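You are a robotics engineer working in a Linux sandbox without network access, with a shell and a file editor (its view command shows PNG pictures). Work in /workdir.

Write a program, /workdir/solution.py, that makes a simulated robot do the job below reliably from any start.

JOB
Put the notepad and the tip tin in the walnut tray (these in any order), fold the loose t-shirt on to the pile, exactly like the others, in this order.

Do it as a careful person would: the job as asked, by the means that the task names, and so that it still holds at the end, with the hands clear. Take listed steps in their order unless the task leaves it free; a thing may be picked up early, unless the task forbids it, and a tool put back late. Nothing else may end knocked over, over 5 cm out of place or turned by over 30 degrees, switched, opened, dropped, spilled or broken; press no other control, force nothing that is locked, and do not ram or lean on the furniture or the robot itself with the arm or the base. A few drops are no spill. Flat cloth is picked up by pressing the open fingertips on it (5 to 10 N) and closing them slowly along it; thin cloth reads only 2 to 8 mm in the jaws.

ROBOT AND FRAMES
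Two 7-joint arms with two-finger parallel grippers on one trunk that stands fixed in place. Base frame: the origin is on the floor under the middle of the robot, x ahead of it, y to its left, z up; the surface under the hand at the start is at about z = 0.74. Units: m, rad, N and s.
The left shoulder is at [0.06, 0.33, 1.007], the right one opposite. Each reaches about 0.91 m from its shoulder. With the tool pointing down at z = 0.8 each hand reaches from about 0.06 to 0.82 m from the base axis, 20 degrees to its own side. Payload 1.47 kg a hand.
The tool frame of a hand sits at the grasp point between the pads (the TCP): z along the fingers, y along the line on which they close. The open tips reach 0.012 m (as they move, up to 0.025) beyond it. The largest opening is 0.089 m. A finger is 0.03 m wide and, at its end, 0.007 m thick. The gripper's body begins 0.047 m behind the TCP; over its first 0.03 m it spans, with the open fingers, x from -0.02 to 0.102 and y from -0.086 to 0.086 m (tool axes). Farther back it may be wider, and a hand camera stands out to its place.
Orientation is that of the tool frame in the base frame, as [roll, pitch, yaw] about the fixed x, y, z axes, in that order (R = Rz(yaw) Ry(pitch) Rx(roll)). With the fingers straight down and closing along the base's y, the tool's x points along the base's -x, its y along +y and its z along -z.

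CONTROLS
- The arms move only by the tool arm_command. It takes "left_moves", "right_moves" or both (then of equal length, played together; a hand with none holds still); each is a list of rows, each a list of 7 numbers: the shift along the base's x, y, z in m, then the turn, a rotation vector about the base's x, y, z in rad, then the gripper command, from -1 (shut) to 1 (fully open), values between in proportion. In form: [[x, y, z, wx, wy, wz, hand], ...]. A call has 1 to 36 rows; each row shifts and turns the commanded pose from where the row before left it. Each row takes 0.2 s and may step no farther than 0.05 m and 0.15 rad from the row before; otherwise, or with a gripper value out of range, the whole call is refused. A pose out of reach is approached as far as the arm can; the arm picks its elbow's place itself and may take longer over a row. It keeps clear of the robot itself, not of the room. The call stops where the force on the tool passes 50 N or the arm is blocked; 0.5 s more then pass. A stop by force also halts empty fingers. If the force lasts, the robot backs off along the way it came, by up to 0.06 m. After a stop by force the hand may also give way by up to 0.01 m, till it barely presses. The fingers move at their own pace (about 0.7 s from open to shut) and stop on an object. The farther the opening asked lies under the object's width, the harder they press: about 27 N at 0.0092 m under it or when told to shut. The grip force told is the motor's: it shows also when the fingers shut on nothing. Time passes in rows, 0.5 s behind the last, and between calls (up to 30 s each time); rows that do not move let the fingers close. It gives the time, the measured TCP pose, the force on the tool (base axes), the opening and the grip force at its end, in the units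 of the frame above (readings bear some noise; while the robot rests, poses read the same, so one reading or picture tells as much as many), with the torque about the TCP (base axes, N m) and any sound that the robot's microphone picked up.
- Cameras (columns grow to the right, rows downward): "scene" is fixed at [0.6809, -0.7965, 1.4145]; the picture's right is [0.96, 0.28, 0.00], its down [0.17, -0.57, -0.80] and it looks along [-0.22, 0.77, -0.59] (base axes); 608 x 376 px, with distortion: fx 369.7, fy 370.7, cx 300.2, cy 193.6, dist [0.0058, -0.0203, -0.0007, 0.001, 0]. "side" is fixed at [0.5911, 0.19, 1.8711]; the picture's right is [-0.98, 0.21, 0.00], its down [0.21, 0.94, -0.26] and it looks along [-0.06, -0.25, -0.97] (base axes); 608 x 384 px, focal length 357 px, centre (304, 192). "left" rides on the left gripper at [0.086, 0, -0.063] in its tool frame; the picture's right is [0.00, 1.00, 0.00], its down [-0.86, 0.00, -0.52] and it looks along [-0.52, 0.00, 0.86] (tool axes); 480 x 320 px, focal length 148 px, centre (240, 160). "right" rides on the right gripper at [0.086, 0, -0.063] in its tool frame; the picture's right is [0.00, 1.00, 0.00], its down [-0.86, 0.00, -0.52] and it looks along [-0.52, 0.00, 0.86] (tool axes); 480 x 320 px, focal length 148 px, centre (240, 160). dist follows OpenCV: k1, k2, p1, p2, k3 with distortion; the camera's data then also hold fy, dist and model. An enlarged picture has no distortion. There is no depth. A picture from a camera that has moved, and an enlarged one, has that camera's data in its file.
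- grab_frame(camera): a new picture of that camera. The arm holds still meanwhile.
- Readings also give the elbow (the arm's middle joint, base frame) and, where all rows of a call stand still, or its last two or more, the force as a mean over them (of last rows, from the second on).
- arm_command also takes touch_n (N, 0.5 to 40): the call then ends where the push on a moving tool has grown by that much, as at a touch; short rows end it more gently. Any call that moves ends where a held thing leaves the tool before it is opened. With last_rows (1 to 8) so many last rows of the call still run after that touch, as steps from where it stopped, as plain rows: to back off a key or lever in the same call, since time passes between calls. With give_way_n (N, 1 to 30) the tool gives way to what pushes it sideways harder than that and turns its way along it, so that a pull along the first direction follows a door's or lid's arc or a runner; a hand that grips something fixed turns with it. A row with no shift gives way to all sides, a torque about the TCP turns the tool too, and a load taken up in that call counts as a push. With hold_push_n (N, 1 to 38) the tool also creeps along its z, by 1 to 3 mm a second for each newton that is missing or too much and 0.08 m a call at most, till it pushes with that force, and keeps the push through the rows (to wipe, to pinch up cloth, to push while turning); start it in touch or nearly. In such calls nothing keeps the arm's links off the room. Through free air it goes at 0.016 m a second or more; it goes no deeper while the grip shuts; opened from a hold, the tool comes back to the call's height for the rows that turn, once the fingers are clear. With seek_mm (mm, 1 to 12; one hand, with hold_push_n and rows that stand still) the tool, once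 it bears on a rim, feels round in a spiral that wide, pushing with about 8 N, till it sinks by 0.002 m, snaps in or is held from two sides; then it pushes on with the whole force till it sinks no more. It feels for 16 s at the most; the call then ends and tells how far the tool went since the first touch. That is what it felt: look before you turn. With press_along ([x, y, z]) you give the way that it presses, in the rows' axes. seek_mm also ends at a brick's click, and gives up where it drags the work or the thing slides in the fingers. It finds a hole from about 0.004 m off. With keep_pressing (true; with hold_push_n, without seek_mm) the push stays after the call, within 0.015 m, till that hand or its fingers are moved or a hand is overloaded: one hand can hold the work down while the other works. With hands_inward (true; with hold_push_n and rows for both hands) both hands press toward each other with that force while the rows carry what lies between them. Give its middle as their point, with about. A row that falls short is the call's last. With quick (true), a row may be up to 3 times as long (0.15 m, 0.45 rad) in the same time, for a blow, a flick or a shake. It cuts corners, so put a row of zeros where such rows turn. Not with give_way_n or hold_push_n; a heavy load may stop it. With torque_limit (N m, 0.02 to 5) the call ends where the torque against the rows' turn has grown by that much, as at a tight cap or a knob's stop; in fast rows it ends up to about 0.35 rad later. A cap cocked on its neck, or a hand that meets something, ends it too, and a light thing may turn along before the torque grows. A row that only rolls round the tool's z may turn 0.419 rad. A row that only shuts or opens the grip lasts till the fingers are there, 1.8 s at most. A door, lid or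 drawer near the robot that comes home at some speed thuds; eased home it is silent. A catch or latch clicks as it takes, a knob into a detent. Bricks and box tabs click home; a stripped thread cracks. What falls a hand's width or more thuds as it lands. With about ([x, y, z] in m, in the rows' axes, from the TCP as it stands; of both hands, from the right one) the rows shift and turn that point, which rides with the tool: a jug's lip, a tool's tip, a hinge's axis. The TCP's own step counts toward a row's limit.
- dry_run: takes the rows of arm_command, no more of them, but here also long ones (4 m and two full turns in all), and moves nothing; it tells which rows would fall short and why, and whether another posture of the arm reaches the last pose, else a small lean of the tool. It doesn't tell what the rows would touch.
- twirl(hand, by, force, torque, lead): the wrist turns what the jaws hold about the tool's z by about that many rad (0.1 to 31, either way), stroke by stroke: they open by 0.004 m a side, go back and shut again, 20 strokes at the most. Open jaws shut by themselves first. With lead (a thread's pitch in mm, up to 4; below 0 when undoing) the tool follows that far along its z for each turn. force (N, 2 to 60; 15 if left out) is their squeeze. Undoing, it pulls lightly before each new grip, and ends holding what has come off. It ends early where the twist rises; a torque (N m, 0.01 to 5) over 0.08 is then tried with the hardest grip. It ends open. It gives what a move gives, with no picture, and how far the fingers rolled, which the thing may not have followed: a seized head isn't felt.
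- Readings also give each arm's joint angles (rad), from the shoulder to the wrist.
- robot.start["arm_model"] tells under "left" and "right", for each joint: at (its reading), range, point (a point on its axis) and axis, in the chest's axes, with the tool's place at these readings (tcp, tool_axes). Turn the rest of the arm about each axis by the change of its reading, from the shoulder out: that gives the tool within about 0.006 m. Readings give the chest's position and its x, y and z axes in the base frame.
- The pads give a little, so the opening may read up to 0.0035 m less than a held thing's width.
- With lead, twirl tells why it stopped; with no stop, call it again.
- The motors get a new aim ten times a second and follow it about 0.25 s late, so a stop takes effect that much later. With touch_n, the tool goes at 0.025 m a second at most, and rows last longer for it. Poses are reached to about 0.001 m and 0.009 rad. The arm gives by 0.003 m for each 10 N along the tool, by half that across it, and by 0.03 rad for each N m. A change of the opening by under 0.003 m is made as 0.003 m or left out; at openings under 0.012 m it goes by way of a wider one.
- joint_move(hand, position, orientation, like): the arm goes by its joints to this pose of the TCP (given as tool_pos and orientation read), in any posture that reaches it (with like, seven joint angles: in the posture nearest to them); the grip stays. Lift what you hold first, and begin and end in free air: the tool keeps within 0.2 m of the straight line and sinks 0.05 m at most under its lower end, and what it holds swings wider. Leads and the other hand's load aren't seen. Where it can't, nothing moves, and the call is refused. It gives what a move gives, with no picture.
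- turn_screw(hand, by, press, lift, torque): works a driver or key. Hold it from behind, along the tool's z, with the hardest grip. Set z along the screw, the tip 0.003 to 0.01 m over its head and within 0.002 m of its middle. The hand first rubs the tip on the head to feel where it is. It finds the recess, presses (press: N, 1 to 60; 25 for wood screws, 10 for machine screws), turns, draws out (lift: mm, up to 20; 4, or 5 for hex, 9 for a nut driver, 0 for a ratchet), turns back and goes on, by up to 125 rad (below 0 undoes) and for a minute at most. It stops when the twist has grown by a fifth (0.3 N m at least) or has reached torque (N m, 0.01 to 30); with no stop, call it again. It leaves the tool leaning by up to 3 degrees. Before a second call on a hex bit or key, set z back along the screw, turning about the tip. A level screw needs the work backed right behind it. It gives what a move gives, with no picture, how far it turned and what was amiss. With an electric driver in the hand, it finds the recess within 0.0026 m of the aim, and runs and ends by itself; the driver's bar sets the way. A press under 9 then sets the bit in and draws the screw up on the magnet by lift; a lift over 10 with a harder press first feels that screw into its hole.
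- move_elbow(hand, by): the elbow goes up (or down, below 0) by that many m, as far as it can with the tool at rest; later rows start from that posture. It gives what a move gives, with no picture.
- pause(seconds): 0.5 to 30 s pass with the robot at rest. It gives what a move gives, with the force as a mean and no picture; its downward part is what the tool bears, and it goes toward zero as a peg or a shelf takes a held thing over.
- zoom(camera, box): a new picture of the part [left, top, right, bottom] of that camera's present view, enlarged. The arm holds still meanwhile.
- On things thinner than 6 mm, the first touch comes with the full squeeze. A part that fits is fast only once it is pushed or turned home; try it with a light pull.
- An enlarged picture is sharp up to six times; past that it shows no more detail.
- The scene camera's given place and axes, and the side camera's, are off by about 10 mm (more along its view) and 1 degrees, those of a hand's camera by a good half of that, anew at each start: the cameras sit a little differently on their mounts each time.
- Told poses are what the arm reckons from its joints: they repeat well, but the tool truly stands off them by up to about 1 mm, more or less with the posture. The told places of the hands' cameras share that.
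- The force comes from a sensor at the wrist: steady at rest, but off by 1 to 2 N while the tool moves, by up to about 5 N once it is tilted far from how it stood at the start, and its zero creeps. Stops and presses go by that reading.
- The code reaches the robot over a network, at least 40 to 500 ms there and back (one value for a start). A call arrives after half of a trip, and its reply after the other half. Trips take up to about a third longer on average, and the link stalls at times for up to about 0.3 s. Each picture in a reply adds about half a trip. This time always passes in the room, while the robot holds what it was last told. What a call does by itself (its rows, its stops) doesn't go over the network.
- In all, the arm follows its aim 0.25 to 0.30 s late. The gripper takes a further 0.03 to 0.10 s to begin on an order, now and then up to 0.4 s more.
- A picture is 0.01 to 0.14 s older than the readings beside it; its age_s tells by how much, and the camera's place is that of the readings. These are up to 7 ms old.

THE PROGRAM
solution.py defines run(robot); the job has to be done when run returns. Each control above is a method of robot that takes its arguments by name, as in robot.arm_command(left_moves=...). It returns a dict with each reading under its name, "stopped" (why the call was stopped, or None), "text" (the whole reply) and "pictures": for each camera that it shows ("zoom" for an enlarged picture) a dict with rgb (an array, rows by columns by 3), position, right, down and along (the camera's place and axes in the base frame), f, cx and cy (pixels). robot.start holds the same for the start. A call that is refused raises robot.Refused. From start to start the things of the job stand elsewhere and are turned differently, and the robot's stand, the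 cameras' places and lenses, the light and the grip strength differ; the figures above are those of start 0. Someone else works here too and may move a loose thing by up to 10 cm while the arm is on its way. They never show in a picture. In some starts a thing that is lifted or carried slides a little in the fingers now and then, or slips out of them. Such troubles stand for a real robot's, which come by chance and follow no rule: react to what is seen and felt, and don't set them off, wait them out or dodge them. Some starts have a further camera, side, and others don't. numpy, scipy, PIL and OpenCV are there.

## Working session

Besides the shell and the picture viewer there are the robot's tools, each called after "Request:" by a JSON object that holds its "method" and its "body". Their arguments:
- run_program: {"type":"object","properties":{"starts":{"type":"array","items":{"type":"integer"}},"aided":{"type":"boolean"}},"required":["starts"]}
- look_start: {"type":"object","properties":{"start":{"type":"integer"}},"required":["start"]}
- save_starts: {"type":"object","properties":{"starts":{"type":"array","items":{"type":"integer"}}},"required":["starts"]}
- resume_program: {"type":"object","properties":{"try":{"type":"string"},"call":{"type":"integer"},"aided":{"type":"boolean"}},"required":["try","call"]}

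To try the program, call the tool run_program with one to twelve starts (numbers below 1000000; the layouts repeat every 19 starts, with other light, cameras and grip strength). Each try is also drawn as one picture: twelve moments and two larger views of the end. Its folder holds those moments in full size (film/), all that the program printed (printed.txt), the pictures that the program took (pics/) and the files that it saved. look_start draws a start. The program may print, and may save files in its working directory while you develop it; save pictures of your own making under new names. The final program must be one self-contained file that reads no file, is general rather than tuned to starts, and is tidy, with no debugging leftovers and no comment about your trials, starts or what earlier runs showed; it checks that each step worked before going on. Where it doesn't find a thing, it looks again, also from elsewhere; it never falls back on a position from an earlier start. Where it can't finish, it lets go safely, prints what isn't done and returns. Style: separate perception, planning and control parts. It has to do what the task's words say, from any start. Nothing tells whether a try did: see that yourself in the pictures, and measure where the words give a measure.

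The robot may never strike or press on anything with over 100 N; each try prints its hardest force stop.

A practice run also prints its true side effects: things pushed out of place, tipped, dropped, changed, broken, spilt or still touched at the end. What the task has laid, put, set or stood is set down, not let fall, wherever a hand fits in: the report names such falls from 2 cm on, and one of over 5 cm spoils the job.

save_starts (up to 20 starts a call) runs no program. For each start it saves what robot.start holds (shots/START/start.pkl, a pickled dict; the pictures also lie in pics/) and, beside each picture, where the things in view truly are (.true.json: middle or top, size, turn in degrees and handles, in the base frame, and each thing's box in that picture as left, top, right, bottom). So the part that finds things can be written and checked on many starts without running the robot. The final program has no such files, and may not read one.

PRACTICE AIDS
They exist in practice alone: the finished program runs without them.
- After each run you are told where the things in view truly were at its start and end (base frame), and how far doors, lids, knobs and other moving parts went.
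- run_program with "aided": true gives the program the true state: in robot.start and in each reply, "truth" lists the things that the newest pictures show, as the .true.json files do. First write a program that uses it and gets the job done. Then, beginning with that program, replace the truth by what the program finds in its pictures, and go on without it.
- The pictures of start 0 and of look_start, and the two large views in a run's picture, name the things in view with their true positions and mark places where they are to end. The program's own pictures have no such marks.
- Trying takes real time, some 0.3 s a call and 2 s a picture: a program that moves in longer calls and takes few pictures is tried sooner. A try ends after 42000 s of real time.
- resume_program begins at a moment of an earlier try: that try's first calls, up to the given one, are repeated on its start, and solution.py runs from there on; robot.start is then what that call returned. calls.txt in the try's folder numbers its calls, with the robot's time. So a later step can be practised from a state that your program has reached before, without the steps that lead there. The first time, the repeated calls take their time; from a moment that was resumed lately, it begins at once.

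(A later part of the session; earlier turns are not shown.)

```bash
cd /workdir; cat dev/p4_plan.py
```

```text
# ----------------------------------------------------------------------------
# Planning: tool poses within the arms' reach
# ----------------------------------------------------------------------------

FINGERS_DOWN = np.diag([1.0, -1.0, -1.0])
CAMERA_PLACE = np.array([0.086, 0.0, -0.063])
ALONG_X, ALONG_Y = np.pi / 2, 0.0  # the yaws at which the jaws close along the base's x and y
CROSS_FOLD = 0.365  # from the collar's peaks
CROSS_CARRY_X = 0.51  # nearer in, the left arm winds its first joint up; farther out, it falls short
CROSS_GAP, CROSS_TILT, CROSS_OPENING, CROSS_PUSH = 0.15, 0.1, 0.055, 8.0  # of the hands that hold the strip across its middle


@dataclass
class Pose:
    """A waypoint; what is None stays as it is."""
    position: np.ndarray = None
    axes: np.ndarray = None
    opening: float = None

    def shifted(self, by, opening=None):
        return Pose(self.position + by, self.axes, opening)

    def step_to(self, other):
        """The shift and the turn that lead to another pose."""
        return np.r_[other.position - self.position, Rotation.from_matrix(other.axes @ self.axes.T).as_rotvec()]


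def in_steps(starts, paths, pace):
    """Each hand's poses, row by row, on its way through the waypoints; the hands reach them together."""
    steps, now = {hand: [] for hand in paths}, dict(starts)
    for k in range(max(map(len, paths.values()))):
        goals = {}
        for hand, path in paths.items():
            given = vars(path[min(k, len(path) - 1)])
            goals[hand] = Pose(**{name: old if given[name] is None else given[name] for name, old in vars(now[hand]).items()})
        legs = {hand: now[hand].step_to(goals[hand]) for hand in paths}
        count = max(1, *(int(np.ceil(max(norm(leg[:3]) / pace[0], norm(leg[3:]) / pace[1]) - 1e-6)) for leg in legs.values()))
        for hand, leg in legs.items():
            steps[hand] += [Pose(now[hand].position + share * leg[:3], turn(share * leg[3:]) @ now[hand].axes, goals[hand].opening)
                            for share in np.arange(1, count + 1) / count]
        now = goals
    return steps


def tool_axes(yaw, lean=0.0, towards=None):
    """Fingers down with the camera on the side of yaw, then leant so that they point out towards a bearing."""
    towards = yaw if towards is None else towards
    return turn(lean * at(heading(towards - np.pi / 2), 0)) @ turn(yaw * UP) @ FINGERS_DOWN


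WAITING = Pose(np.array([0.48, -0.36, 1.15]), tool_axes(0, 0.1), FULL_OPENING)  # the right hand, out of the left one's way


def outward(hand, point):
    return bearing(point[:2] - SHOULDER[hand][:2])


def slack(hand, point, axes):
    """How much farther the arm could stretch at this pose."""
    arm = point - SHOULDER[hand]
    along = arm @ axes[:, 2]
    return ARM_SPAN - np.hypot(norm(arm - along * axes[:, 2]) - WRIST_OFFSET, along - WRIST_LENGTH)


def reach_left(hand, offset, z, reach=0.885):
    """How far the hand gets from its shoulder along one level axis, at an offset along the other."""
    return float(np.sqrt(max(reach ** 2 - offset ** 2 - (z - SHOULDER[hand][2]) ** 2, 0.0)))


def farthest_x(hand, y, z, reach=0.885):
    return SHOULDER[hand][0] + reach_left(hand, y - SHOULDER[hand][1], z, reach)


def clearance(hand, point, axes):
    """How much nearer the wrist could come to the other arm's foot."""
    return norm((point - WRIST_LENGTH * axes[:, 2] - SHOULDER[OTHER[hand]])[:2]) - WRIST_CLEARANCE


def carrying(hand, point, yaw, spare=0.025):
    """A pose in the air that leans away from the shoulder no more than the reach and the other arm ask."""
    point = np.array(point, float)
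    choices = [tool_axes(yaw, lean, outward(hand, point)) for lean in np.arange(0, 2.3, 0.05)]
    return Pose(point, max(choices, key=lambda axes: min(slack(hand, point, axes) - spare, clearance(hand, point, axes), 0)))


def tip_drop(lean, opening):
    """How far the fingertips lie under the TCP."""
    beyond = np.interp(opening, (0.035, 0.05, 0.07, 0.089), (0.025, 0.023, 0.019, 0.012))
    return float(beyond * np.cos(lean) + 0.015 * abs(np.sin(lean)))


@dataclass
class Stance:
    """How a hand stands on a surface, with both fingertips equally low."""
    xy: np.ndarray
    yaw: float
    lean: float

    def pose(self, surface, opening):
        return Pose(at(self.xy, surface + tip_drop(self.lean, opening)), tool_axes(self.yaw, self.lean), opening)

    def moved(self, ahead):
        return Stance(self.xy + ahead * heading(self.yaw), self.yaw, self.lean)

    def drawn_back(self, hand):
        """The stance on the same place with the wrist nearer to its own shoulder."""
        return Stance(self.xy, self.yaw + np.clip(outward(hand, self.xy) - self.yaw, -0.15, 0.15), min(self.lean + 0.15, 1.0))


def stance_at(hand, xy, yaw, most_turn=0.9, least_lean=0.0, most_lean=1.0):
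    """The stance nearest to upright at that yaw (or its opposite) which reaches the place, or None."""
    yaw = outward(hand, xy) + half_turn(yaw - outward(hand, xy))
    crossing = xy[1] * (1 if hand == RIGHT else -1)
    if crossing > 0.2:
        least_lean = np.clip(np.interp(crossing, (0.2, 0.4), (0.0, 0.3)), least_lean, most_lean)
    options = [(lean + 0.8 * abs(turn), lean, yaw + turn) for lean in np.arange(least_lean, most_lean + 0.01, 0.05)
               for turn in np.linspace(-most_turn, most_turn, 2 * int(most_turn / 0.1 + 0.5) + 1)]
    for _, lean, turned in sorted(options):
        point, axes = at(xy, TABLE_Z + 0.04), tool_axes(turned, lean)
        if slack(hand, point, axes) > 0.01 and clearance(hand, point, axes) > 0:
            return Stance(np.array(xy, float), turned, lean)
    return None


def looking(hand, target, height):
    """A pose whose camera looks at a place on the table, from as nearly over it as the arm gets."""
    home = SHOULDER[hand][:2] + (0.3, 0)
    over = np.array([target[0], min(target[1], 0.12) if hand == RIGHT else max(target[1], -0.12)])
    for share in np.arange(1, -0.01, -0.05):
        eye = at(home + share * (over - home), TABLE_Z + height)
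        sight = unit(at(target, TABLE_Z) - eye)
        axes = tool_axes(0, np.arccos(-sight[2]), bearing(sight)) @ FINGERS_DOWN @ tool_axes(0, 0.25)
        if slack(hand, eye - axes @ CAMERA_PLACE, axes) > 0.02:
            break
    return Pose(eye - axes @ CAMERA_PLACE, axes, FULL_OPENING)


def calibration_poses(hand, target):
    """Poses that show a landmark from several sides, distances and rolls."""
    towards, poses = outward(hand, target), []
    for lean, distance, roll in ((0.6, 0.5, 0.0), (0.4, 0.36, 0.9), (0.4, 0.36, -0.9), (0.8, 0.24, 0.0)):
        axes = tool_axes(towards + roll, lean, towards)
        poses.append(Pose(target - axes[:, 2] * distance, axes))
    return poses


def paths_of(waypoints, yaws, spare=0.025):
    """Each hand's way through its points, carrying at its yaw."""
    return {hand: [carrying(hand, point, yaws[hand], spare) for point in points] for hand, points in waypoints.items()}


def diagonal_ends(near, y, tray):
    """How far out the right and the left hand lay the stretched diagonal, so that it passes the tray by."""
    for back in np.arange(0, 0.16, 0.01):
        right = min(near + 0.47 - back, farthest_x(RIGHT, y, TABLE_Z + 0.06))
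        left = min(near + 0.47 + min(back, 0.08), farthest_x(LEFT, y + 0.78, TABLE_Z + 0.06))
        gaps = tray.beyond(np.linspace((right, y), (left, y + 0.78), 40))
        if gaps[0] > 0.05 and gaps.min() > 0.02:
            break
    return (right, left) if back else (min(right, left),) * 2


def side_lay(near, y, length, reach):
    """Both hands' points for laying down, towards the robot, the shirt that hangs by its side."""
    def point(hand, x, height):
        own_y = y if hand == RIGHT else y + length
        return min(x, farthest_x(hand, own_y, TABLE_Z + height, reach)), own_y, TABLE_Z + height

    start = min(point(RIGHT, near + 0.525, 0.43)[0], point(LEFT, near + 0.525, 0.48)[0])
    way = start - max(start - 0.455, near - 0.02)
    # (share of the way, the right hand's height, how much farther on and higher the left one is)
    steps = ((0, 0.55, 0, 0.05), (0, 0.43, 0, 0.05), (0.43, 0.23, 0.02, 0.04), (0.93, 0.053, 0.04, 0.015), (1, 0.043, 0.045, 0))
    return {RIGHT: [point(RIGHT, start - share * way, z) for share, z, _, _ in steps],
            LEFT: [point(LEFT, start - share * way - on, z + dz) for share, z, on, dz in steps]}


def cross_stances(strip, shift=(0.0, 0.0)):
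    """Where the hands, leaning apart, pinch the strip across its middle if it were shifted by so much, or None."""
    to_fold, yaw = strip.length - CROSS_FOLD, strip.axis.yaw - np.pi / 2
    (near,), (far,) = strip.sides([to_fold])
    left = stance_at(LEFT, strip.axis.point(-to_fold, (near - far - CROSS_GAP) / 2) + shift, yaw, 0.5, -0.3, 0.2)
    right = left and stance_at(RIGHT, strip.axis.point(-to_fold, (near - far + CROSS_GAP) / 2) + shift, yaw, 0.5,
                               max(left.lean, 0) + 0.25, 0.55)
    return right and {LEFT: left, RIGHT: right}


def pile_lay(pile, top, start, out, hanging):
    """The steps that bring the doubled strip over the pile's far end (two) and lay it towards the robot."""
    angle, end = pile.yaw + np.pi / 2, 0.17 - hanging
    steps = ((out, hanging + 0.038, 1), (min(out, 0.22), hanging + 0.008, 1), (end + 0.057, 0.06, 0.5), (end, 0.02, 0))
    return ([(at((start + pile.point(0.1)) / 2 - (0, 0.07), top + hanging + 0.053), angle - 0.2, CROSS_TILT)]
            + [(at(pile.point(ahead), top + z), angle, share * CROSS_TILT) for ahead, z, share in steps])


@dataclass
class CrossHold:
    """Both hands' fingertips on the line across the strip's middle, as they pinched it."""
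    stances: dict
    gap: float
    hanging: float  # how much of the collar's half is left outside the fingers

    @property
    def middle(self):
        return (self.stances[LEFT].xy + self.stances[RIGHT].xy) / 2

    @property
    def angle(self):
        return bearing(self.stances[LEFT].xy - self.stances[RIGHT].xy)

    def pose(self, hand, middle, angle, tilt, pitch):
        """The fingers pitch about the line and tilt towards each other, which keeps the hanging sides from flaring."""
        stance, line, inward = self.stances[hand], at(heading(angle), 0), 1 if hand == RIGHT else -1
        change = turn(inward * tilt * np.cross(line, UP)) @ turn(pitch * line) @ turn((angle - self.angle) * UP)
        return Pose(middle - inward * self.gap / 2 * line + change @ UP * tip_drop(0, 0), change @ tool_axes(stance.yaw, stance.lean))

    def poses(self, step):
        """Both hands' poses, pitched alike and no more than the reach asks; unlike pitches would pleat the cloth."""
        choices = ({hand: self.pose(hand, *step, pitch) for hand in HANDS} for pitch in sorted(np.arange(-1.8, 1.85, 0.1), key=abs))
        return max(choices, key=lambda poses: min(0.025, *(slack(hand, pose.position, pose.axes) for hand, pose in poses.items())))

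    def lift(self, top, hurry):
        """The steps that raise the strip till it hangs doubled; the more hurry, the sooner it moves to the right."""
        y = self.middle[1]
        return [(at(self.middle, TABLE_Z + 0.085), self.angle, 0),
                (at((CROSS_CARRY_X, min(y - 0.05, 0.22) - hurry), 1.025), self.angle + 0.1, CROSS_TILT / 2),
                (at((CROSS_CARRY_X, min(y - 0.13, 0.13) - hurry), top + self.hanging + 0.053), self.angle + 0.5, CROSS_TILT)]

    def paths(self, steps):
        """Both hands' ways for steps of (the line's middle, its angle, the tilt)."""
        poses = [self.poses(step) for step in steps]
        return {hand: [both[hand] for both in poses] for hand in HANDS}


def tip_to_take(cloth, free, near):
    """The most pointed end of the cloth near a place, and the bearing from there into the cloth."""
    share, inward = cloth.tips()
    places = cloth.outline + 0.02 * inward
    cost = share + 0.5 * np.linalg.norm(places - near, axis=1)
    usable = sample(free, places) & (np.linalg.norm(places - SHOULDER[LEFT][:2], axis=1) < 0.84)
    if not usable.any():
        raise Mishap('it is out of reach')
    best = np.argmin(np.where(usable, cost, np.inf))
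    return places[best], bearing(inward[best])
```

```bash
cd /workdir; cat dev/p5_ctl.py dev/p6_job.py
```

```text
# ----------------------------------------------------------------------------
# Control
# ----------------------------------------------------------------------------

# Paces as the most that one row shifts and turns.
FREE, BRISK, STEADY, GENTLE, CREEP = (0.12, 0.4), (0.07, 0.25), (0.049, 0.148), (0.025, 0.1), (0.003, 0.05)
MOST_ROWS = 36
EASY_POSTURE = [0.0, -0.74, 0.0, 1.85, 0.0, 1.53, 0.0]
FINGER_FREE_BOX = [90, 0, 390, 200]
ONE_LAYER, TWO_LAYERS = 0.0012, 0.0054  # the least opening that such a pinch of cloth reads
PINCH_PUSH = 8.0


def grip_command(opening):
    return float(np.clip(2 * opening / FULL_OPENING - 1, -1, 1))


class Arms:
    """Moves, grips and pictures, with the latest readings."""

    def __init__(self, robot):
        self.robot, self.readings = robot, dict(robot.start)
        self.opening = {hand: self.width(hand) for hand in HANDS}
        self.mounts = {hand: np.zeros(6) for hand in HANDS}
        self.repinches = 0  # how often the latest hold had to be taken again

    def call(self, control, **arguments):
        try:
            reply = getattr(self.robot, control)(**arguments)
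        except self.robot.Refused as refusal:
            raise Mishap(f'{control} was refused: {refusal}')
        self.readings.update(reply)
        trace_call(self, control, reply)  # DEV
        return reply

    def position(self, hand):
        return np.array(self.readings[hand + '_tool_pos'], float)

    def axes(self, hand):
        return Rotation.from_euler('xyz', self.readings[hand + '_orientation']).as_matrix()

    def yaw(self, hand):
        return bearing(self.axes(hand)[:, 0])

    def width(self, hand):
        return self.readings[hand + '_width']

    def span(self):
        return norm(self.position(LEFT) - self.position(RIGHT))

    def raised(self, hand, by):
        return Pose(self.position(hand) + by * UP)

    def look(self, hand, box=FINGER_FREE_BOX):
        if box is None:
            picture = self.call('grab_frame', camera=hand)['pictures'][hand]
        else:
            picture = self.call('zoom', camera=hand, box=box)['pictures']['zoom']
        return View(hand, picture, self.mounts[hand])

    def wait(self, seconds):
        self.call('pause', seconds=seconds)

    def unwind(self, hand, pose):
        """Go to a pose by the joints, into an easy posture with the elbow up."""
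        self.call('joint_move', hand=hand, position=pose.position.tolist(), like=EASY_POSTURE,
                  orientation=Rotation.from_matrix(pose.axes).as_euler('xyz').tolist())

    def retire(self, poses):
        """Bring the empty hands to these poses in an easy posture, by whichever way is open."""
        with suppress(Mishap):
            self.follow({hand: [self.raised(hand, 0.05).shifted(0, FULL_OPENING)] for hand in poses}, BRISK)
        waiting = dict(poses)
        for hand in 2 * list(poses):
            with suppress(Mishap):
                if hand in waiting:
                    self.unwind(hand, waiting[hand])
                    del waiting[hand]
        for hand, pose in waiting.items():
            self.go(hand, pose, pace=FREE)
            self.unwind(hand, pose)

    def park(self, hand):
        self.unwind(hand, Pose(np.array([0.36, SHOULDER[hand][1], 1.3]), tool_axes(0, 0.5)))

    def pose(self, hand):
        return Pose(self.position(hand), self.axes(hand), self.opening[hand])

    def rows(self, steps):
        """The arm command's rows for each hand's poses."""
        return {hand + '_moves': [[*a.step_to(b).tolist(), grip_command(b.opening)]
                                  for a, b in zip([self.pose(hand)] + poses, poses)]
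                for hand, poses in steps.items()}

    def follow(self, paths, pace=STEADY, **options):
        """Take the hands through their waypoints in step; tells whether a touch that was asked for ended that."""
        if pace[0] > 0.05:
            options['quick'] = True
        to_go = []
        while len(to_go) < 5 or to_go[-1] < to_go[-5]:
            steps = in_steps({hand: self.pose(hand) for hand in paths}, paths, pace)
            to_go.append(max(map(len, steps.values())))
            reply = self.call('arm_command', **self.rows({hand: own[:MOST_ROWS] for hand, own in steps.items()}), **options)
            # A row that falls short is the last of a call for two hands; a small miss is passed over.
            short = len(paths) > 1 and re.search(r'out of reach.*?row (\d+)', reply['text'])
            done = int(short[1]) if short else MOST_ROWS
            aims = {hand: own[:done][-1] for hand, own in steps.items()}
            self.opening.update({hand: aim.opening for hand, aim in aims.items()})
            paths = {hand: own[done + bool(short):] or own[done:] for hand, own in steps.items()}
            if reply['stopped'] and 'touch_n' not in options:
                raise Mishap(f"a move ended early ({reply['stopped']})")
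            if reply['stopped'] or not all(paths.values()):
                return bool(reply['stopped'])
            if self.off(aims) > 0.06:
                break
        raise Mishap('a hand does not get along its way')

    def off(self, poses):
        return max(norm(self.position(hand) - pose.position) for hand, pose in poses.items())

    def short_hands(self, paths):
        """The hands that would fall short on their paths."""
        text = self.call('dry_run', **self.rows(in_steps({hand: self.pose(hand) for hand in paths}, paths, FREE)))['text']
        trace('dry', text[:170] if 'fall short' in text else 'ok')  # DEV
        named = [hand for hand in paths if f'{hand} hand would fall short' in text]
        return named or (list(paths) if 'fall short' in text else [])

    def first_in_reach(self, plans):
        """The first of several sets of paths that the arms can follow, or else the last."""
        for paths in plans:
            if not self.short_hands(paths):
                break
        return paths

    def go(self, hand, *path, pace=STEADY, **options):
        return self.follow({hand: path}, pace, **options)

    def feel_down(self, hand, most):
        """Lower the hand until it, or what it holds, touches something."""
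        return self.go(hand, self.raised(hand, -most), pace=CREEP, touch_n=3.5)

    def hover(self, stances, surface, opening):
        """Bring the open hands over their places, leaning more where the arms ask for it; gives the stances taken."""
        if None in stances.values():
            raise Mishap('the cloth is out of reach')
        for _ in range(4):
            poses = {hand: stance.pose(surface + 0.055, opening) for hand, stance in stances.items()}
            paths = {hand: [pose.shifted(-0.08 * pose.axes[:, 2], opening), pose] for hand, pose in poses.items()}
            short = self.short_hands({hand: path + [path[-1].shifted(-0.05 * UP)] for hand, path in paths.items()})
            if not short:
                self.follow(paths, FREE)
                return stances
            stances = {hand: stance.drawn_back(hand) if hand in short else stance for hand, stance in stances.items()}
        raise Mishap('the cloth is out of reach')

    def pinch(self, stances, surface, opening, push):
        """Lower the open fingertips on to the cloth, press, and close them slowly along it."""
        poses = {hand: stance.pose(surface + 0.005, opening) for hand, stance in stances.items()}
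        if self.follow({hand: [pose] for hand, pose in poses.items()}, touch_n=5) and len(poses) > 1:
            for hand, pose in poses.items():
                if self.off({hand: pose}) > 0.012:
                    self.go(hand, pose, touch_n=5)
        if any(norm((self.position(hand) - pose.position)[:2]) > 0.015 for hand, pose in poses.items()):
            raise Mishap('a hand did not get to its place')
        self.follow({hand: [Pose(opening=w) for w in np.linspace(opening, 0, 6)] for hand in poses}, hold_push_n=push)

    def take(self, stances, surface=TABLE_Z, opening=0.04, least=ONE_LAYER, alike=False, push=PINCH_PUSH):
        """Pinch the cloth and lift it a little; gives the stances taken.

        A hand that got too little of it pinches again. That gathers more cloth, so if they are to hold alike, both do.
        """
        planned = self.hover(stances, surface, opening)
        taken, hands = dict(planned), list(planned)
        for self.repinches, ahead in enumerate((0, 0) if alike else (0, 0, 0.01, -0.01)):
            taken.update({hand: planned[hand].moved(ahead if hand == LEFT else -ahead) for hand in hands})
            if self.repinches:
                self.follow({hand: [Pose(opening=opening)] * 3 + [taken[hand].pose(surface + 0.035, opening)] for hand in hands})
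            self.pinch({hand: taken[hand] for hand in hands}, surface, opening, push)
            self.follow({hand: [self.raised(hand, 0.02)] for hand in hands})
            if self.holding(hands, least):
                return taken
            hands = [hand for hand in hands if alike or not self.holding([hand], least)]
        raise Mishap('the cloth could not be pinched')

    def holding(self, hands, least=ONE_LAYER):
        return all(self.width(hand) > least for hand in hands)

    def expect_cloth(self, hands, least=ONE_LAYER):
        if not self.holding(hands, least):
            raise Mishap('the cloth is not in the fingers')

    def stretch(self, most, force=2.5):
        """Draw the hands apart till the cloth between them is taut; gives their distance."""
        apart = unit(self.position(LEFT) - self.position(RIGHT)) * most / 2
        self.follow({LEFT: [Pose(self.position(LEFT) + apart)], RIGHT: [Pose(self.position(RIGHT) - apart)]},
                    (0.005, 0.05), touch_n=force)
        self.expect_cloth(HANDS)
        return self.span()

    def release(self, hands, opening=0.04):
        """Open the fingers and draw them out of the cloth."""
        with suppress(Mishap):
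            self.follow({hand: [Pose(opening=opening)] * 3 + [self.raised(hand, 0.05).shifted(-0.05 * self.axes(hand)[:, 2])]
                         for hand in hands})


# ----------------------------------------------------------------------------
# The job: getting to know the table, and the small things
# ----------------------------------------------------------------------------

class Bench:
    """What is known of the table, the pile and the tray, and the looks that tell it."""

    def __init__(self, arms):
        self.arms, self.pile_top, self.tray = arms, TABLE_Z + 0.04, None
        self.pile_covered = False  # whether the shirt may have come to lie on it
        for hand in (RIGHT, LEFT):
            arms.park(hand)
        self.pile = self.search(lambda view: find_pile(view, self.pile_top), 'the pile', (0.5, -0.2))
        self.calibrate()
        self.find_pile()
        self.table = find_table(arms.look(LEFT, None), self.pile)

    def search(self, find, what, place, hand=RIGHT, height=0.52):
        """Look for something from over a place, and then from elsewhere."""
        for shift, higher in (((0, 0), 0), ((-0.1, 0.12), 0.06), ((0.08, -0.12), -0.06), ((0, 0.25), 0.08)):
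            self.arms.go(hand, looking(hand, np.add(place, shift), height + higher), pace=FREE)
            found = find(self.arms.look(hand))
            if found is not None:
                return found
        raise Mishap(f'{what} is not to be seen')

    def find_pile(self):
        self.pile = self.search(lambda view: find_pile(view, self.pile_top), 'the pile', self.pile.centre)

    def pile_view(self):
        self.arms.go(RIGHT, looking(RIGHT, self.pile.centre, 0.5), pace=FREE)
        return self.arms.look(RIGHT)

    def follow_pile(self):
        """Take the pile's new place if it is seen to have moved."""
        pile = find_pile(self.pile_view(), self.pile_top)
        trace('pile now', pile, 'was', self.pile)  # DEV
        if pile is not None and np.linalg.norm(np.subtract(pile.corners(), self.pile.corners()), axis=1).max() > 0.01:
            self.pile = pile

    def pile_is_clear(self):
        view = self.pile_view()
        return all(found is None or found[1] == TABLE_Z for found in (self.item_in(view, item) for item in ITEMS))

    def find_tray(self):
        self.tray = self.search(lambda view: find_tray(view, self.pile), 'the tray', self.pile.point(0.2))
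        return self.tray

    def free(self):
        """Where a hand may pinch on the table: clear of its edges, the pile and the tray."""
        return ((GRID[..., 0] > self.table.near + 0.025) & (GRID[..., 1] < self.table.left - 0.13)
                & (self.pile.beyond(GRID) > 0.035) & (self.tray.beyond(GRID) > 0.06))

    def item_in(self, view, item):
        """The item's rectangle and the height of what it stands on, or None."""
        on_pile = find_item(view, item, self.pile.beyond(GRID) < 0.05, self.pile_top)
        if on_pile is not None and self.pile.beyond(on_pile.centre) < 0:
            return on_pile, self.pile_top
        beside = find_item(view, item, self.pile.beyond(GRID) < 0.3, TABLE_Z + TRAY_FLOOR / 2)
        return None if beside is None else (beside, TABLE_Z)

    def find_item(self, item):
        return self.search(lambda view: self.item_in(view, item), 'the ' + item.name, self.pile.point(0.12))

    def calibrate(self):
        """Correct both hand cameras' mounts from several looks at the tin and the tray."""
        arms = self.arms
        for _ in range(2):
            box, floor = self.find_item(TIN)
            marks = {'tin': at(box.centre, floor + TIN.height / 2), 'tray': at(self.find_tray().centre, TABLE_Z)}
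            views = []
            for hand in (RIGHT, LEFT):
                for pose in calibration_poses(hand, marks['tin']):
                    arms.go(hand, pose, pace=FREE)
                    views.append(arms.look(hand))
                arms.park(hand)
                views.append(arms.look(hand, None))
            sightings = [(view, name, pixel) for view in views
                         for name, pixel in (('tin', sight_tin(view, marks['tin'])), ('tray', sight_tray(view, self.pile)))
                         if pixel is not None]
            if len(sightings) >= 10:
                mounts, _, misses = calibrate(sightings, marks)
                trace('calibration', len(sightings), np.percentile(misses, [50, 85, 100]), mounts)  # DEV
                if np.percentile(misses, 85) < 2:
                    arms.mounts = mounts
                    return


class Stowing:
    """Takes the small things from the pile to the tray with the right hand."""

    def __init__(self, arms, bench):
        self.arms, self.bench = arms, bench

    def is_in(self, tray, box, item):
        rim = [box.centre + item.width / 2 * heading(a) for a in np.arange(8) * np.pi / 4]
        return tray.beyond(rim if item is TIN else box.corners()).max() < 0.004

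    def stow(self, item):
        """Tells whether the item is seen in the tray in the end."""
        for tries_left in range(5, -1, -1):
            try:
                tray = self.bench.find_tray()
                box, floor = self.bench.find_item(item)
                trace(item.name, box, floor, tray)  # DEV
                if self.is_in(tray, box, item):
                    return True
                if tries_left:
                    self.put(item, tray, *self.pick(item, tray, box, floor))
            except Mishap as mishap:
                print(f'{item.name}: {mishap}')
                self.let_go()
        return False

    def place_in(self, tray, item):
        """The stance for setting the item down, as near to its place in the tray as the arm gets."""
        for nearer in np.linspace(0, (TRAY_SIZE[0] - item.length) / 2 - 0.012, 3):
            stance = stance_at(RIGHT, tray.point(-nearer, item.place), tray.yaw, most_turn=0.2, most_lean=0.85)
            if stance:
                return stance
        return Stance(tray.point(-nearer, item.place), tray.yaw, 0.95)

    def pick(self, item, tray, box, floor):
        """Grip the item, leaning as the tray will ask; gives that lean and the TCP's height over the item's foot."""
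        arms, opening = self.arms, item.width + 0.028
        goal = self.place_in(tray, item)
        for _ in range(4):
            stance = Stance(box.centre, goal.yaw if item is TIN else half_turn(box.yaw), goal.lean)
            over = stance.pose(floor + item.height + 0.008, opening)
            arms.go(RIGHT, over.shifted(-0.1 * over.axes[:, 2], opening), pace=FREE)
            seen, floor = self.bench.item_in(arms.look(RIGHT), item) or self.bench.find_item(item)
            moved, box = norm(seen.centre - box.centre), seen
            if moved < 0.015:
                break
        stance = Stance(box.centre, goal.yaw if item is TIN else half_turn(box.yaw), goal.lean)
        arms.go(RIGHT, stance.pose(floor + item.height + 0.008, opening))
        touched = arms.feel_down(RIGHT, item.height + 0.022)
        found = arms.position(RIGHT)[2] - tip_drop(stance.lean, opening)
        trace('floor', found, touched, box)  # DEV
        if found > floor + 0.01:
            raise Mishap('a finger came down on something')
        grip = stance.pose(found + 0.004, item.width)
        arms.go(RIGHT, Pose(grip.position), *[Pose(opening=item.width - 0.007)] * 3)
        self.expect(item)
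        return stance.lean, grip.position[2] - found

    def expect(self, item):
        if abs(self.arms.width(RIGHT) - item.width) > 0.005:
            raise Mishap('it is not in the fingers')

    def put(self, item, tray, lean, stand):
        """Carry the item low over the pile and set it down on the tray's floor."""
        arms = self.arms
        carry = self.bench.pile_top + 0.01 + stand
        start = Pose(at(arms.position(RIGHT), carry), arms.axes(RIGHT))
        arms.go(RIGHT, start)
        for _ in range(3):
            self.expect(item)
            seen = find_tray(arms.look(LEFT, None), self.bench.pile)
            if seen is not None and 0.012 < norm(seen.centre - tray.centre) < 0.13:
                tray = seen
            goal = self.place_in(tray, item)
            arms.go(RIGHT, Pose(at(goal.xy, carry), tool_axes(goal.yaw, lean)))
            self.expect(item)
            arms.feel_down(RIGHT, carry - stand - TABLE_Z + 0.008)
            foot = arms.position(RIGHT)[2] - stand
            trace('foot', foot)  # DEV
            if foot < TABLE_Z + TRAY_HEIGHT - 0.003:
                arms.go(RIGHT, *[Pose(opening=item.width + 0.012)] * 3, arms.raised(RIGHT, 0.09))
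                return
            arms.go(RIGHT, Pose(at(goal.xy, carry)), start)
        raise Mishap("it does not get down to the tray's floor")

    def let_go(self):
        """Set down what the hand may still hold, and get clear."""
        arms = self.arms
        try:
            if arms.width(RIGHT) > arms.opening[RIGHT] + 0.002:
                arms.feel_down(RIGHT, 0.06)
            arms.go(RIGHT, *[Pose(opening=arms.width(RIGHT) + 0.012)] * 3, arms.raised(RIGHT, 0.1))
            arms.park(RIGHT)
        except Mishap as mishap:
            print(f'letting go: {mishap}')
```

```bash
cd /workdir; cat dev/p7_fold.py dev/p8_dev.py
```

```text
# ----------------------------------------------------------------------------
# The job: the shirt
# ----------------------------------------------------------------------------

ROUNDS = 16
HEAP_TRIES, FACE_UP_TRIES, TURN_BACK = (-1, -1, 1), (1, -1, 1), True
FOLD_BEYOND_PINCH = 0.004
LAY_Z = TABLE_Z + 0.043
# A tuck lifts the fold's line inward till the flap hangs free, and lays it back over the flap: (inward, height).
TUCK_PATH = ((0.06, 0.175), (0.24, 0.27), (0.17, 0.135), (0.04, 0.055), (-0.015, 0.043))


class ShirtWork:
    """What spreading and folding share: the free part of the table, to the left of the pile, and the look at it."""

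    def __init__(self, arms, bench):
        self.arms, self.bench = arms, bench

    @property
    def near(self):
        """The x at which the work begins: the table's edge, if that leaves the arms room."""
        return max(self.bench.table.near, 0.25)

    @property
    def beside(self):
        """The y at which the free part of the table begins."""
        return max(corner[1] for corner in self.bench.pile.corners()) - 0.005

    def see(self):
        """The cloth as seen from over the free part of the table, or None."""
        arms = self.arms
        arms.retire({LEFT: looking(LEFT, (self.near + 0.3, self.beside + 0.38), 0.6), RIGHT: WAITING})
        view = arms.look(LEFT)
        cloth = find_cloth(view, self.bench.pile, margin=0.005)
        keep(self, 'see', view, cloth)  # DEV
        return cloth

    def let_go(self):
        """Leave the shirt to one hand, lower it to the free part of the table, and open that hand too."""
        arms = self.arms
        shut = sorted((hand for hand in HANDS if arms.opening[hand] == 0), key=lambda hand: not arms.holding([hand]))
        for hand in shut[1:]:
            arms.release([hand], 0.06)
            with suppress(Mishap):
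                arms.park(hand)
        for hand in shut[:1]:
            place, z = (self.near + 0.22, self.beside + (0.4 if hand == LEFT else 0.15)), arms.position(hand)[2]
            with suppress(Mishap):
                if z > TABLE_Z + 0.12:
                    arms.go(hand, *[carrying(hand, at(place, height), arms.yaw(hand)) for height in (max(z, 1.0), LAY_Z + 0.06)])
            arms.release([hand], 0.06)


class Spreading(ShirtWork):
    """Brings the shirt to lie flat and face up, with its hem to the left."""

    def __init__(self, arms, bench):
        super().__init__(arms, bench)
        self.trailing_yaw = ALONG_X  # at which the left hand's hold trails to the right with its pinched face up

    def spread(self, attempt):
        """What hangs lowest from the shirt's top is a hem corner, and from there the other side's sleeve."""
        for side in FACE_UP_TRIES if self.take_up(attempt) else HEAP_TRIES:
            trace('TRY', side, self.trailing_yaw)  # DEV
            shirt = self.open_out(side * self.trailing_yaw)
            if shirt:
                break
        else:
            raise Mishap('it did not open out face up')
        self.lay_by_side(shirt, self.trailing_yaw if TURN_BACK else side * self.trailing_yaw)
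        cloth = self.see()
        shirt = cloth and find_body(cloth)
        trace_shirt(self, shirt)  # DEV
        if not (shirt and shirt.lies_flat()):
            raise Mishap('it does not lie flat')
        return shirt

    def take_up(self, attempt):
        """Get what should be a hem corner into the left hand; tells whether it is pinched from the shirt's face."""
        bench, cloth = self.bench, self.see()
        shirt = cloth and find_collar(cloth)
        if bench.pile_covered and (cloth is None or area(cloth.mask) < 0.02):
            self.arms.take({LEFT: stance_at(LEFT, bench.pile.point(0.11, 0.07), ALONG_Y, most_turn=1.5)}, bench.pile_top + 0.005)
            by_face = True
        elif shirt and self.take_shoulder(shirt):
            by_face = shirt.face_up()
        else:
            middle = np.array([self.near + 0.3, self.beside + 0.38]) if cloth is None else cloth.centre
            self.take_tip(middle + ((0, 0.3), (0, -0.3), (-0.3, 0))[attempt % 3])
            by_face = False
            if attempt % 4 == 0:
                return by_face
        self.change_ends()
        return by_face

    def take_shoulder(self, shirt):
        """Pinch the shoulder from which the shirt opens out face up; tells whether it could be got at."""
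        side, usable = FAR if shirt.face_up() else NEAR, self.bench.free() & (depth_in(shirt.cloth.mask) > 0.01)
        trace('take up', side, shirt.origin, shirt.down, shirt.logo_share())  # DEV
        for across in (SHOULDER_HOLD, 0.14, 0.1):
            place = shirt.shoulder(side * across, 0.02)
            stance = stance_at(LEFT, place, bearing(shirt.down), most_turn=1.5)
            if stance and sample(usable, place)[0]:
                self.arms.take({LEFT: stance})
                return True
        return False

    def take_tip(self, near):
        """Pinch a pointed end of the cloth near a place with the left hand."""
        bench = self.bench
        cloth = bench.search(lambda view: find_cloth(view, bench.pile, TABLE_Z + 0.008), 'it',
                             (self.near + 0.27, np.clip(near[1] - 0.2, self.beside + 0.2, 0.65)), LEFT, 0.48)
        place, inward = tip_to_take(cloth, bench.free(), near)
        stance = self.arms.take({LEFT: stance_at(LEFT, place, inward, most_turn=1.5)}, opening=0.045)[LEFT]
        trace('tip', near, stance, 'inward', inward)  # DEV
        self.trailing_yaw = ALONG_X if np.cos(stance.yaw - inward) < 0 else -ALONG_X

    def draw_line(self, yaw):
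        """Hang the shirt from the left hand, and draw it out so that its lowest end trails on the table."""
        arms, x, y = self.arms, self.near + 0.2, min(self.beside + 0.06, 0.11)
        lift = [arms.raised(LEFT, 0.07), carrying(LEFT, (x, y + 0.2, 1.3), (arms.yaw(LEFT) + yaw) / 2),
                carrying(LEFT, (x, y + 0.08, 1.62), yaw), carrying(LEFT, (x, y, 1.57), yaw)]
        arms.follow({LEFT: lift, RIGHT: [WAITING]}, BRISK)
        dev_top(self)  # DEV
        arms.wait(1.5)
        dev_top(self)  # DEV
        arms.go(LEFT, *[carrying(LEFT, point, yaw) for point in ((x, y + 0.3, 1.37), (x, y + 0.66, 1.13))])
        arms.expect_cloth([LEFT])

    def change_ends(self):
        """Lay out what the left hand holds, and take the end that hung lowest instead."""
        arms = self.arms
        self.draw_line(ALONG_X)
        arms.go(LEFT, carrying(LEFT, at(arms.position(LEFT), LAY_Z + 0.04), ALONG_X))
        arms.release([LEFT], 0.06)
        cloth = self.see()
        if cloth is None:
            raise Mishap('it is not to be seen')
        self.take_tip(cloth.right_end())

    def open_out(self, yaw):
        """Lay the shirt out between the left hand and its farthest end; gives it if it then lies face up."""
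        arms, pile = self.arms, self.bench.pile
        self.draw_line(yaw)
        arms.go(RIGHT, looking(RIGHT, (self.near + 0.24, min(self.beside + 0.12, 0.18)), 0.45), pace=FREE)
        view = arms.look(RIGHT)
        cloth = find_cloth(view, pile, TABLE_Z + 0.01)
        keep(self, 'line', view, cloth)  # DEV
        end = cloth and cloth.farthest_from(arms.position(LEFT)[:2], self.bench.free())
        if end is None:
            raise Mishap('its end is not to be seen')
        arms.take({RIGHT: stance_at(RIGHT, end, ALONG_X, most_turn=1.2)}, opening=0.055)
        end, corner = self.lay_diagonal(yaw)
        arms.go(RIGHT, looking(RIGHT, end + 0.35 * (corner - end) - (0.18, 0), 0.5), pace=FREE)
        view = arms.look(RIGHT)
        cloth = find_cloth(view, pile, margin=-1 if end[1] < self.beside - 0.1 else 0.012)
        keep(self, 'diag', view, cloth)  # DEV
        logo = cloth and cloth.logo_place()
        if cloth is None or norm(corner - end) < 0.66 or (logo is not None and norm(logo - corner) < 0.4):
            raise Mishap('it is not held by a hem corner')
        return find_on_diagonal(cloth, end, corner)

    def lay_diagonal(self, yaw):
        """Stretch the shirt between both hands, lay it away from the robot and open the right one; gives both places."""
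        arms, yaws = self.arms, {LEFT: yaw, RIGHT: ALONG_X}
        # The near shoulder comes to lie about 0.37 to the left of the right hand, which has to get there.
        y = min(self.beside + 0.03, np.interp(self.near, (0.25, 0.33), (0.31, 0.37)) - 0.37, self.bench.table.left - 0.92)
        z = LAY_Z + (0.015 if y > self.beside else 0.05)
        right, left = diagonal_ends(self.near, y, self.bench.tray)
        x, gap = max(right - 0.45, 0.22), min(arms.span() + 0.03, 0.68)
        lift = paths_of({RIGHT: [(x + 0.06, y + 0.03, 1.25)], LEFT: [(x + 0.06, y + 0.03 + gap, 1.25)]}, yaws, 0.07)
        arms.follow({RIGHT: [arms.raised(RIGHT, 0.04)] + lift[RIGHT], LEFT: [Pose()] + lift[LEFT]}, BRISK)
        length = arms.stretch(0.85 - gap) - 0.015
        trace('diagonal', length, y, right, left)  # DEV
        along = np.array([left - right, np.sqrt(length ** 2 - (left - right) ** 2), 0])
        ways = (np.array([(x, y, 1.2), (far, y, z)]) for far in right - np.arange(0, 0.07, 0.015))
        arms.follow(arms.first_in_reach(paths_of({RIGHT: way, LEFT: way + along}, yaws) for way in ways))
        places = arms.position(RIGHT)[:2], arms.position(LEFT)[:2]
        arms.release([RIGHT], 0.06)
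        return places

    def lay_by_side(self, shirt, yaw):
        """Take the near shoulder to the hem corner that is held, hang the shirt by that side and draw it down on to the table."""
        arms, x, y = self.arms, self.near + 0.25, self.beside + 0.11
        stance = stance_at(RIGHT, shirt.shoulder(NEAR * SHOULDER_HOLD, 0.02), bearing(shirt.down), most_turn=1.2)
        trace('shoulder', stance)  # DEV
        yaws = {RIGHT: ALONG_X + arms.take({RIGHT: stance})[RIGHT].yaw - bearing(shirt.down), LEFT: yaw + 0.6}
        gap = min(arms.span() - 0.04, 0.54)
        lift = paths_of({RIGHT: [(x, y, 1.3)], LEFT: [(x, y + gap, 1.35)]}, yaws, 0.05)
        half = {hand: carrying(hand, (arms.position(hand) + lift[hand][0].position) / 2 + 0.02 * UP, (arms.yaw(hand) + yaws[hand]) / 2)
                for hand in HANDS}
        arms.follow({hand: [arms.raised(hand, 0.04), half[hand]] + lift[hand] for hand in HANDS}, BRISK)
        length = arms.stretch(0.66 - gap) - 0.012
        trace('side', length)  # DEV
        arms.follow(arms.first_in_reach(paths_of(side_lay(self.near, y, length, reach), yaws)
                                        for reach in np.arange(0.895, 0.82, -0.012)))
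        arms.expect_cloth(HANDS)
        arms.release(HANDS)


class Folding(ShirtWork):
    """Tucks the flat shirt's sides under and lays the strip, doubled, on the pile."""

    def fold(self, shirt):
        cloth = self.tuck(shirt, NEAR)
        shirt = cloth and find_body(cloth)
        trace_shirt(self, shirt)  # DEV
        if not (shirt and shirt.lies_flat(collar_share=0.3)):
            raise Mishap('the first tuck spoilt it')
        cloth = self.tuck(shirt, FAR)
        shirt = cloth and find_collar(cloth)
        strip = shirt and Strip.of(shirt)
        if strip: trace('strip', strip.axis, strip.length, strip.sides(np.arange(0.04, 0.62, 0.08)))  # DEV
        if not (strip and strip.is_even()):
            raise Mishap('the second tuck spoilt it')
        self.bench.follow_pile()
        self.lay_on_pile(self.hold_across(self.within_reach(shirt, strip)))

    def tuck(self, shirt, side):
        """Fold one side under along the shirt's length; gives the cloth as it then lies."""
        arms, collar = self.arms, find_collar(shirt.cloth)
        folds = STRIP_WIDTH / 2 + np.array([0.006, 0.007])  # at the shoulder and the hem; the middle draws in
        if side == FAR:
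            made = [run_length(shirt.cloth.mask, start, shirt.across) for start in (collar.point(0, 0.1), shirt.point(0, 0.62))]
            trace('near fold', np.array(made))  # DEV
            folds += np.clip(0.5 * (folds - made), -0.012, 0.012)
        top, bottom = side * (folds - FOLD_BEYOND_PINCH)
        places = {RIGHT: collar.shoulder(top, 0.022), LEFT: shirt.hem(bottom, 0.022)}
        stances = arms.take({hand: stance_at(hand, places[hand], bearing(shirt.down)) for hand in HANDS})
        trace('tuck', top, bottom, stances)  # DEV
        line = places[LEFT] - places[RIGHT]
        extra = arms.stretch(0.04, 1.5) - 0.006 - norm(line)
        places = {hand: places[hand] + sign * extra / 2 * unit(line) for hand, sign in ((LEFT, 1), (RIGHT, -1))}
        inward = side * heading(bearing(line) - np.pi / 2)
        arms.follow(paths_of({hand: [at(places[hand] + s * inward, TABLE_Z + z) for s, z in TUCK_PATH] for hand in HANDS},
                             {hand: stances[hand].yaw for hand in HANDS}))
        arms.expect_cloth(HANDS)
        arms.release(HANDS)
        return self.see()

    def within_reach(self, shirt, strip):
        """Draw the strip by its shoulders towards the pile, if the right hand doesn't get to its middle."""
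        arms = self.arms
        way = np.array([0.3 if strip.axis.centre[0] < 0.45 else 0.0, -1.0])
        shift = next((s for s in np.arange(0, 0.35, 0.02) if cross_stances(strip, s * way * (0.5, 1))), 0)
        trace('shift', shift)  # DEV
        if shift == 0:
            return strip
        by, z = (shift + 0.03) * way, self.bench.pile_top + 0.048
        places = {LEFT: shirt.point(-0.11, 0.05), RIGHT: shirt.point(0.11, 0.05)}
        stances = arms.take({hand: stance_at(hand, place, bearing(shirt.down) - np.pi / 2) for hand, place in places.items()})
        arms.follow(paths_of({hand: [at(place - (0, 0.01), z), at(place + by, z)] for hand, place in places.items()},
                             {hand: stances[hand].yaw for hand in HANDS}))
        arms.release(HANDS)
        cloth = self.see()
        if cloth is None:
            raise Mishap('it is not to be seen')
        return Strip(cloth, Box(strip.axis.point(-0.28) + by * (0.5, 1), strip.axis.size, strip.axis.yaw), strip.length)

    def hold_across(self, strip):
        """Pinch the strip at both ends of the cross fold's line, through the flaps under it."""
        arms, stances = self.arms, cross_stances(strip)
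        trace('cross', stances)  # DEV
        if stances is None:
            raise Mishap('its middle is out of reach')
        stances = arms.take(stances, TABLE_Z + 0.003, CROSS_OPENING, TWO_LAYERS, alike=True, push=CROSS_PUSH)
        gathered = CROSS_OPENING / 2 * (1 + 0.73 * arms.repinches)
        return CrossHold(stances, norm(stances[LEFT].xy - stances[RIGHT].xy), CROSS_FOLD - gathered)

    def lay_on_pile(self, hold):
        """Lift the strip so that it hangs doubled, turn it, and lay it on the pile from the far end."""
        arms, pile, top = self.arms, self.bench.pile, self.bench.pile_top
        arms.follow(arms.first_in_reach(hold.paths(hold.lift(top, hurry)) for hurry in (0, 0.03, 0.06)))
        over = np.array([CROSS_CARRY_X, min(hold.middle[1], 0.28)])
        slack_span = arms.span()
        hold.gap += arms.stretch(0.05, 1.5) - slack_span - 0.008
        paths = arms.first_in_reach(hold.paths(pile_lay(pile, top, over, out, hold.hanging))
                                    for out in np.arange(0.235, 0.14, -0.012))
        trace('gap', hold.gap, 'hanging', hold.hanging, 'out', (paths[LEFT][1].position + paths[RIGHT][1].position) / 2 - at(pile.centre, top), paths[LEFT][1].axes[:, 2], paths[RIGHT][1].axes[:, 2])  # DEV
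        self.bench.pile_covered = True
        arms.follow({hand: path[:1] for hand, path in paths.items()})
        arms.follow({hand: path[1:2] for hand, path in paths.items()}, GENTLE)
        arms.wait(2.0)
        arms.expect_cloth(HANDS)
        dev_hang(self)  # DEV
        arms.follow({hand: path[2:] for hand, path in paths.items()})
        arms.release(HANDS)

    def faults(self):
        """What is seen to be wrong with the shirt on the pile."""
        self.arms.retire({LEFT: looking(LEFT, (self.near + 0.3, self.beside + 0.38), 0.6), RIGHT: WAITING})
        view = self.bench.pile_view()
        dev_after(self, view)  # DEV
        return Folded(view, self.bench.pile, self.bench.pile_top + 0.012).faults()


def fold_shirt(arms, bench):
    """Tells whether the shirt lies neatly on the pile in the end."""
    spreading, folding = Spreading(arms, bench), Folding(arms, bench)
    for attempt in range(ROUNDS):
        if late(): break  # DEV
        try:
            folding.fold(spreading.spread(attempt))
            faults = folding.faults()
        except Mishap as mishap:
            print(f't-shirt: {mishap}')
            trace('MISHAP', mishap)  # DEV
            folding.let_go()
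            continue
        faults = dev_faults(faults)  # DEV
        if faults:
            print('t-shirt: on the pile it ' + ', '.join(faults))
        if not faults or attempt >= ROUNDS - 3:
            return not faults
    return False


def run(robot):
    arms, done = Arms(robot), dict.fromkeys([TIN.name, NOTEPAD.name, 't-shirt'], False)
    variant(robot)  # DEV
    try:
        bench = Bench(arms)
        trace(bench.pile, bench.table)  # DEV
        dev_layout(bench)  # DEV
        stowing = Stowing(arms, bench)
        for item in ITEMS:
            done[item.name] = stowing.stow(item)
        bench.find_pile()
        dev_before(arms, bench)  # DEV
        if not bench.pile_is_clear():
            raise Mishap('the pile is not clear for the t-shirt')
        done['t-shirt'] = fold_shirt(arms, bench)
        for item in ITEMS:
            done[item.name] = stowing.stow(item)
    except Mishap as mishap:
        print(mishap)
    for hand in HANDS:
        with suppress(Mishap):
            arms.park(hand)
    undone = [name for name, is_done in done.items() if not is_done]
    print('Not done: ' + ', '.join(undone) if undone else 'Done.')




LIMIT=5200; LAYS=2
def late(f=1): return time.time()-T0>LIMIT*f
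import time, pickle
np.set_printoptions(precision=3, suppress=True, linewidth=250, legacy='1.25')
LOG = open('log.txt', 'w'); T0 = time.time(); COUNT = [0, 0]
def trace(*a):
    import re
    print('   ', re.sub(r'(\d\.\d{4})\d+', r'\1', ' '.join(map(str, a))).replace('array', '').replace('\n', ''), file=LOG, flush=True)
def trace_call(arms, control, r):
    COUNT[0] += 1
    if control in ('zoom', 'grab_frame'): return
    odd = [l[:200] for l in r['text'].split('\n') if 'reach' in l or 'sound' in l]
    st = r['stopped'] or ''
    print(f"{COUNT[0]} [{time.time()-T0:.0f}s t={r.get('t')}]", 'touch' if 'as was asked' in st else st, *odd,
          *[f"| {np.round(arms.position(h),3).tolist()} w{arms.width(h):.4f} f{arms.readings[h+'_ft_force']} j{np.round(arms.readings[h+'_joint angles'],1).tolist()}" for h in HANDS], file=LOG, flush=True)
def truth(arms):
    return next((t for t in arms.readings.get('truth') or [] if t['name'] == 'staff t-shirt'), None)
def keep(job, tag, view, cloth):
    COUNT[1] += 1
    trace('KEEP', COUNT[1], tag, 'call', COUNT[0], truth(job.arms))
    pickle.dump(dict(tag=tag, hand=view.hand, picture=dict(view.picture), mounts=job.arms.mounts, pile=vars(job.bench.pile), table=vars(job.bench.table), truth=job.arms.readings.get('truth'), call=COUNT[0]), open(f'k{COUNT[1]:02d}_{tag}.pkl', 'wb'))
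def trace_shirt(job, s):
    if s: trace('shirt', s.origin, s.frame.T, 'logo', s.logo_share(), 'flat', s.lies_flat(), 'collar %.2f far shoulder %.2f far side %.2f hem %.2f' % (s.shows(COLLAR), s.shows(shoulder_part(FAR, 0.2)), s.shows(side_part(FAR)), s.shows(HEM & (abs(ACROSS) < 0.12))))

PILES={0:(.45,-.175),1:(.509,-.306),2:(.565,-.29),3:(.62,-.256),4:(.505,-.294),5:(.397,-.263),6:(.515,-.289),7:(.515,-.204),8:(.62,-.17),9:(.448,-.211),10:(.457,-.308),11:(.46,-.275),12:(.413,-.241),13:(.409,-.299),14:(.509,.013),15:(.414,-.197),16:(.462,-.286),17:(.42,.038),18:(.504,-.234)}
A,B,C,D=(.15,.1,.075,8.),(.15,.1,.055,14.),(.135,.05,.075,8.),(.135,.05,.055,14.)
VAR={0:([A,D],0),1:([B,C],1),2:([C,B],0),3:([D,A],1),5:([A,D],1),7:([B,C],0),8:([C,B],1),10:([D,A],0),13:([A,D],0),14:([B,C],1),16:([C,B],1),17:([D,A],0)}
START={}
def variant(robot):
    START.update(robot.start)
def dev_layout(bench):
    START['layout']=min(PILES,key=lambda k:norm(np.subtract(PILES[k],bench.pile.centre))); next_variant()
def snap(job,tag):
    pics={}; truths=[]
    for cam in ('scene','side'):
        p=START['pictures'].get(cam)
        if p is None: continue
        q=np.array([at(c,0.8) for c in Box(job.bench.pile.centre,(0.46,0.42),job.bench.pile.yaw).corners()])-p['position']
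        uv=np.stack([q@p['right'],q@p['down']],-1)/(q@p['along'])[:,None]*p['f']+(p['cx'],p['cy'])
        h,w=np.shape(p['rgb'])[:2]; box=[int(v) for v in np.clip(np.r_[uv.min(0),uv.max(0)],0,(w,h,w,h))]
        try: pics[cam]=dict(job.arms.call('zoom',camera=cam,box=box)['pictures']['zoom']); truths+=job.arms.readings.get('truth') or []
        except Mishap as e: trace(e)
    job.arms.readings['truth']=truths
    COUNT[1]+=1; trace('SNAP',COUNT[1],tag,'call',COUNT[0],truth(job.arms))
    pickle.dump(dict(tag=tag,pics=pics,truth=truths,pile=vars(job.bench.pile)),open(f's{COUNT[1]:02d}.pkl','wb'))
DONE=[0]
def next_variant():
    global CROSS_GAP, CROSS_TILT, CROSS_OPENING, CROSS_PUSH, TURN_BACK
    v=VAR.get(START.get('layout'))
    if v: (CROSS_GAP, CROSS_TILT, CROSS_OPENING, CROSS_PUSH), TURN_BACK = v[0][min(DONE[0],len(v[0])-1)], v[1]
    trace('VARIANT',START.get('layout'),CROSS_GAP, CROSS_TILT, CROSS_OPENING, CROSS_PUSH, TURN_BACK)
def dev_top(job):
    p=job.arms.call('grab_frame',camera='scene')['pictures']['scene']; t=truth(job.arms)
    COUNT[1]+=1; trace('TOP',COUNT[1],'call',COUNT[0],t and (np.array(t['own_corners'])-job.arms.position(LEFT)).round(3).tolist())
def dev_before(arms,bench):
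    job=ShirtWork(arms,bench); keep(job,'before',arms.look(RIGHT),None)
def dev_hang(job):
    p=job.arms.call('grab_frame',camera='scene')['pictures']['scene']
    COUNT[1]+=1; trace('HANG',COUNT[1],'call',COUNT[0],truth(job.arms))
    pickle.dump(dict(pic=dict(p),truth=job.arms.readings.get('truth'),pile=vars(job.bench.pile)),open(f'h{COUNT[1]:02d}.pkl','wb'))
def dev_after(job,view):
    keep(job,'after',view,None); snap(job,'after')
def dev_faults(faults):
    trace('FAULTS',faults)
    DONE[0]+=1; next_variant()
    return faults or (['forced redo'] if DONE[0]<LAYS and not late(0.8) else [])
```

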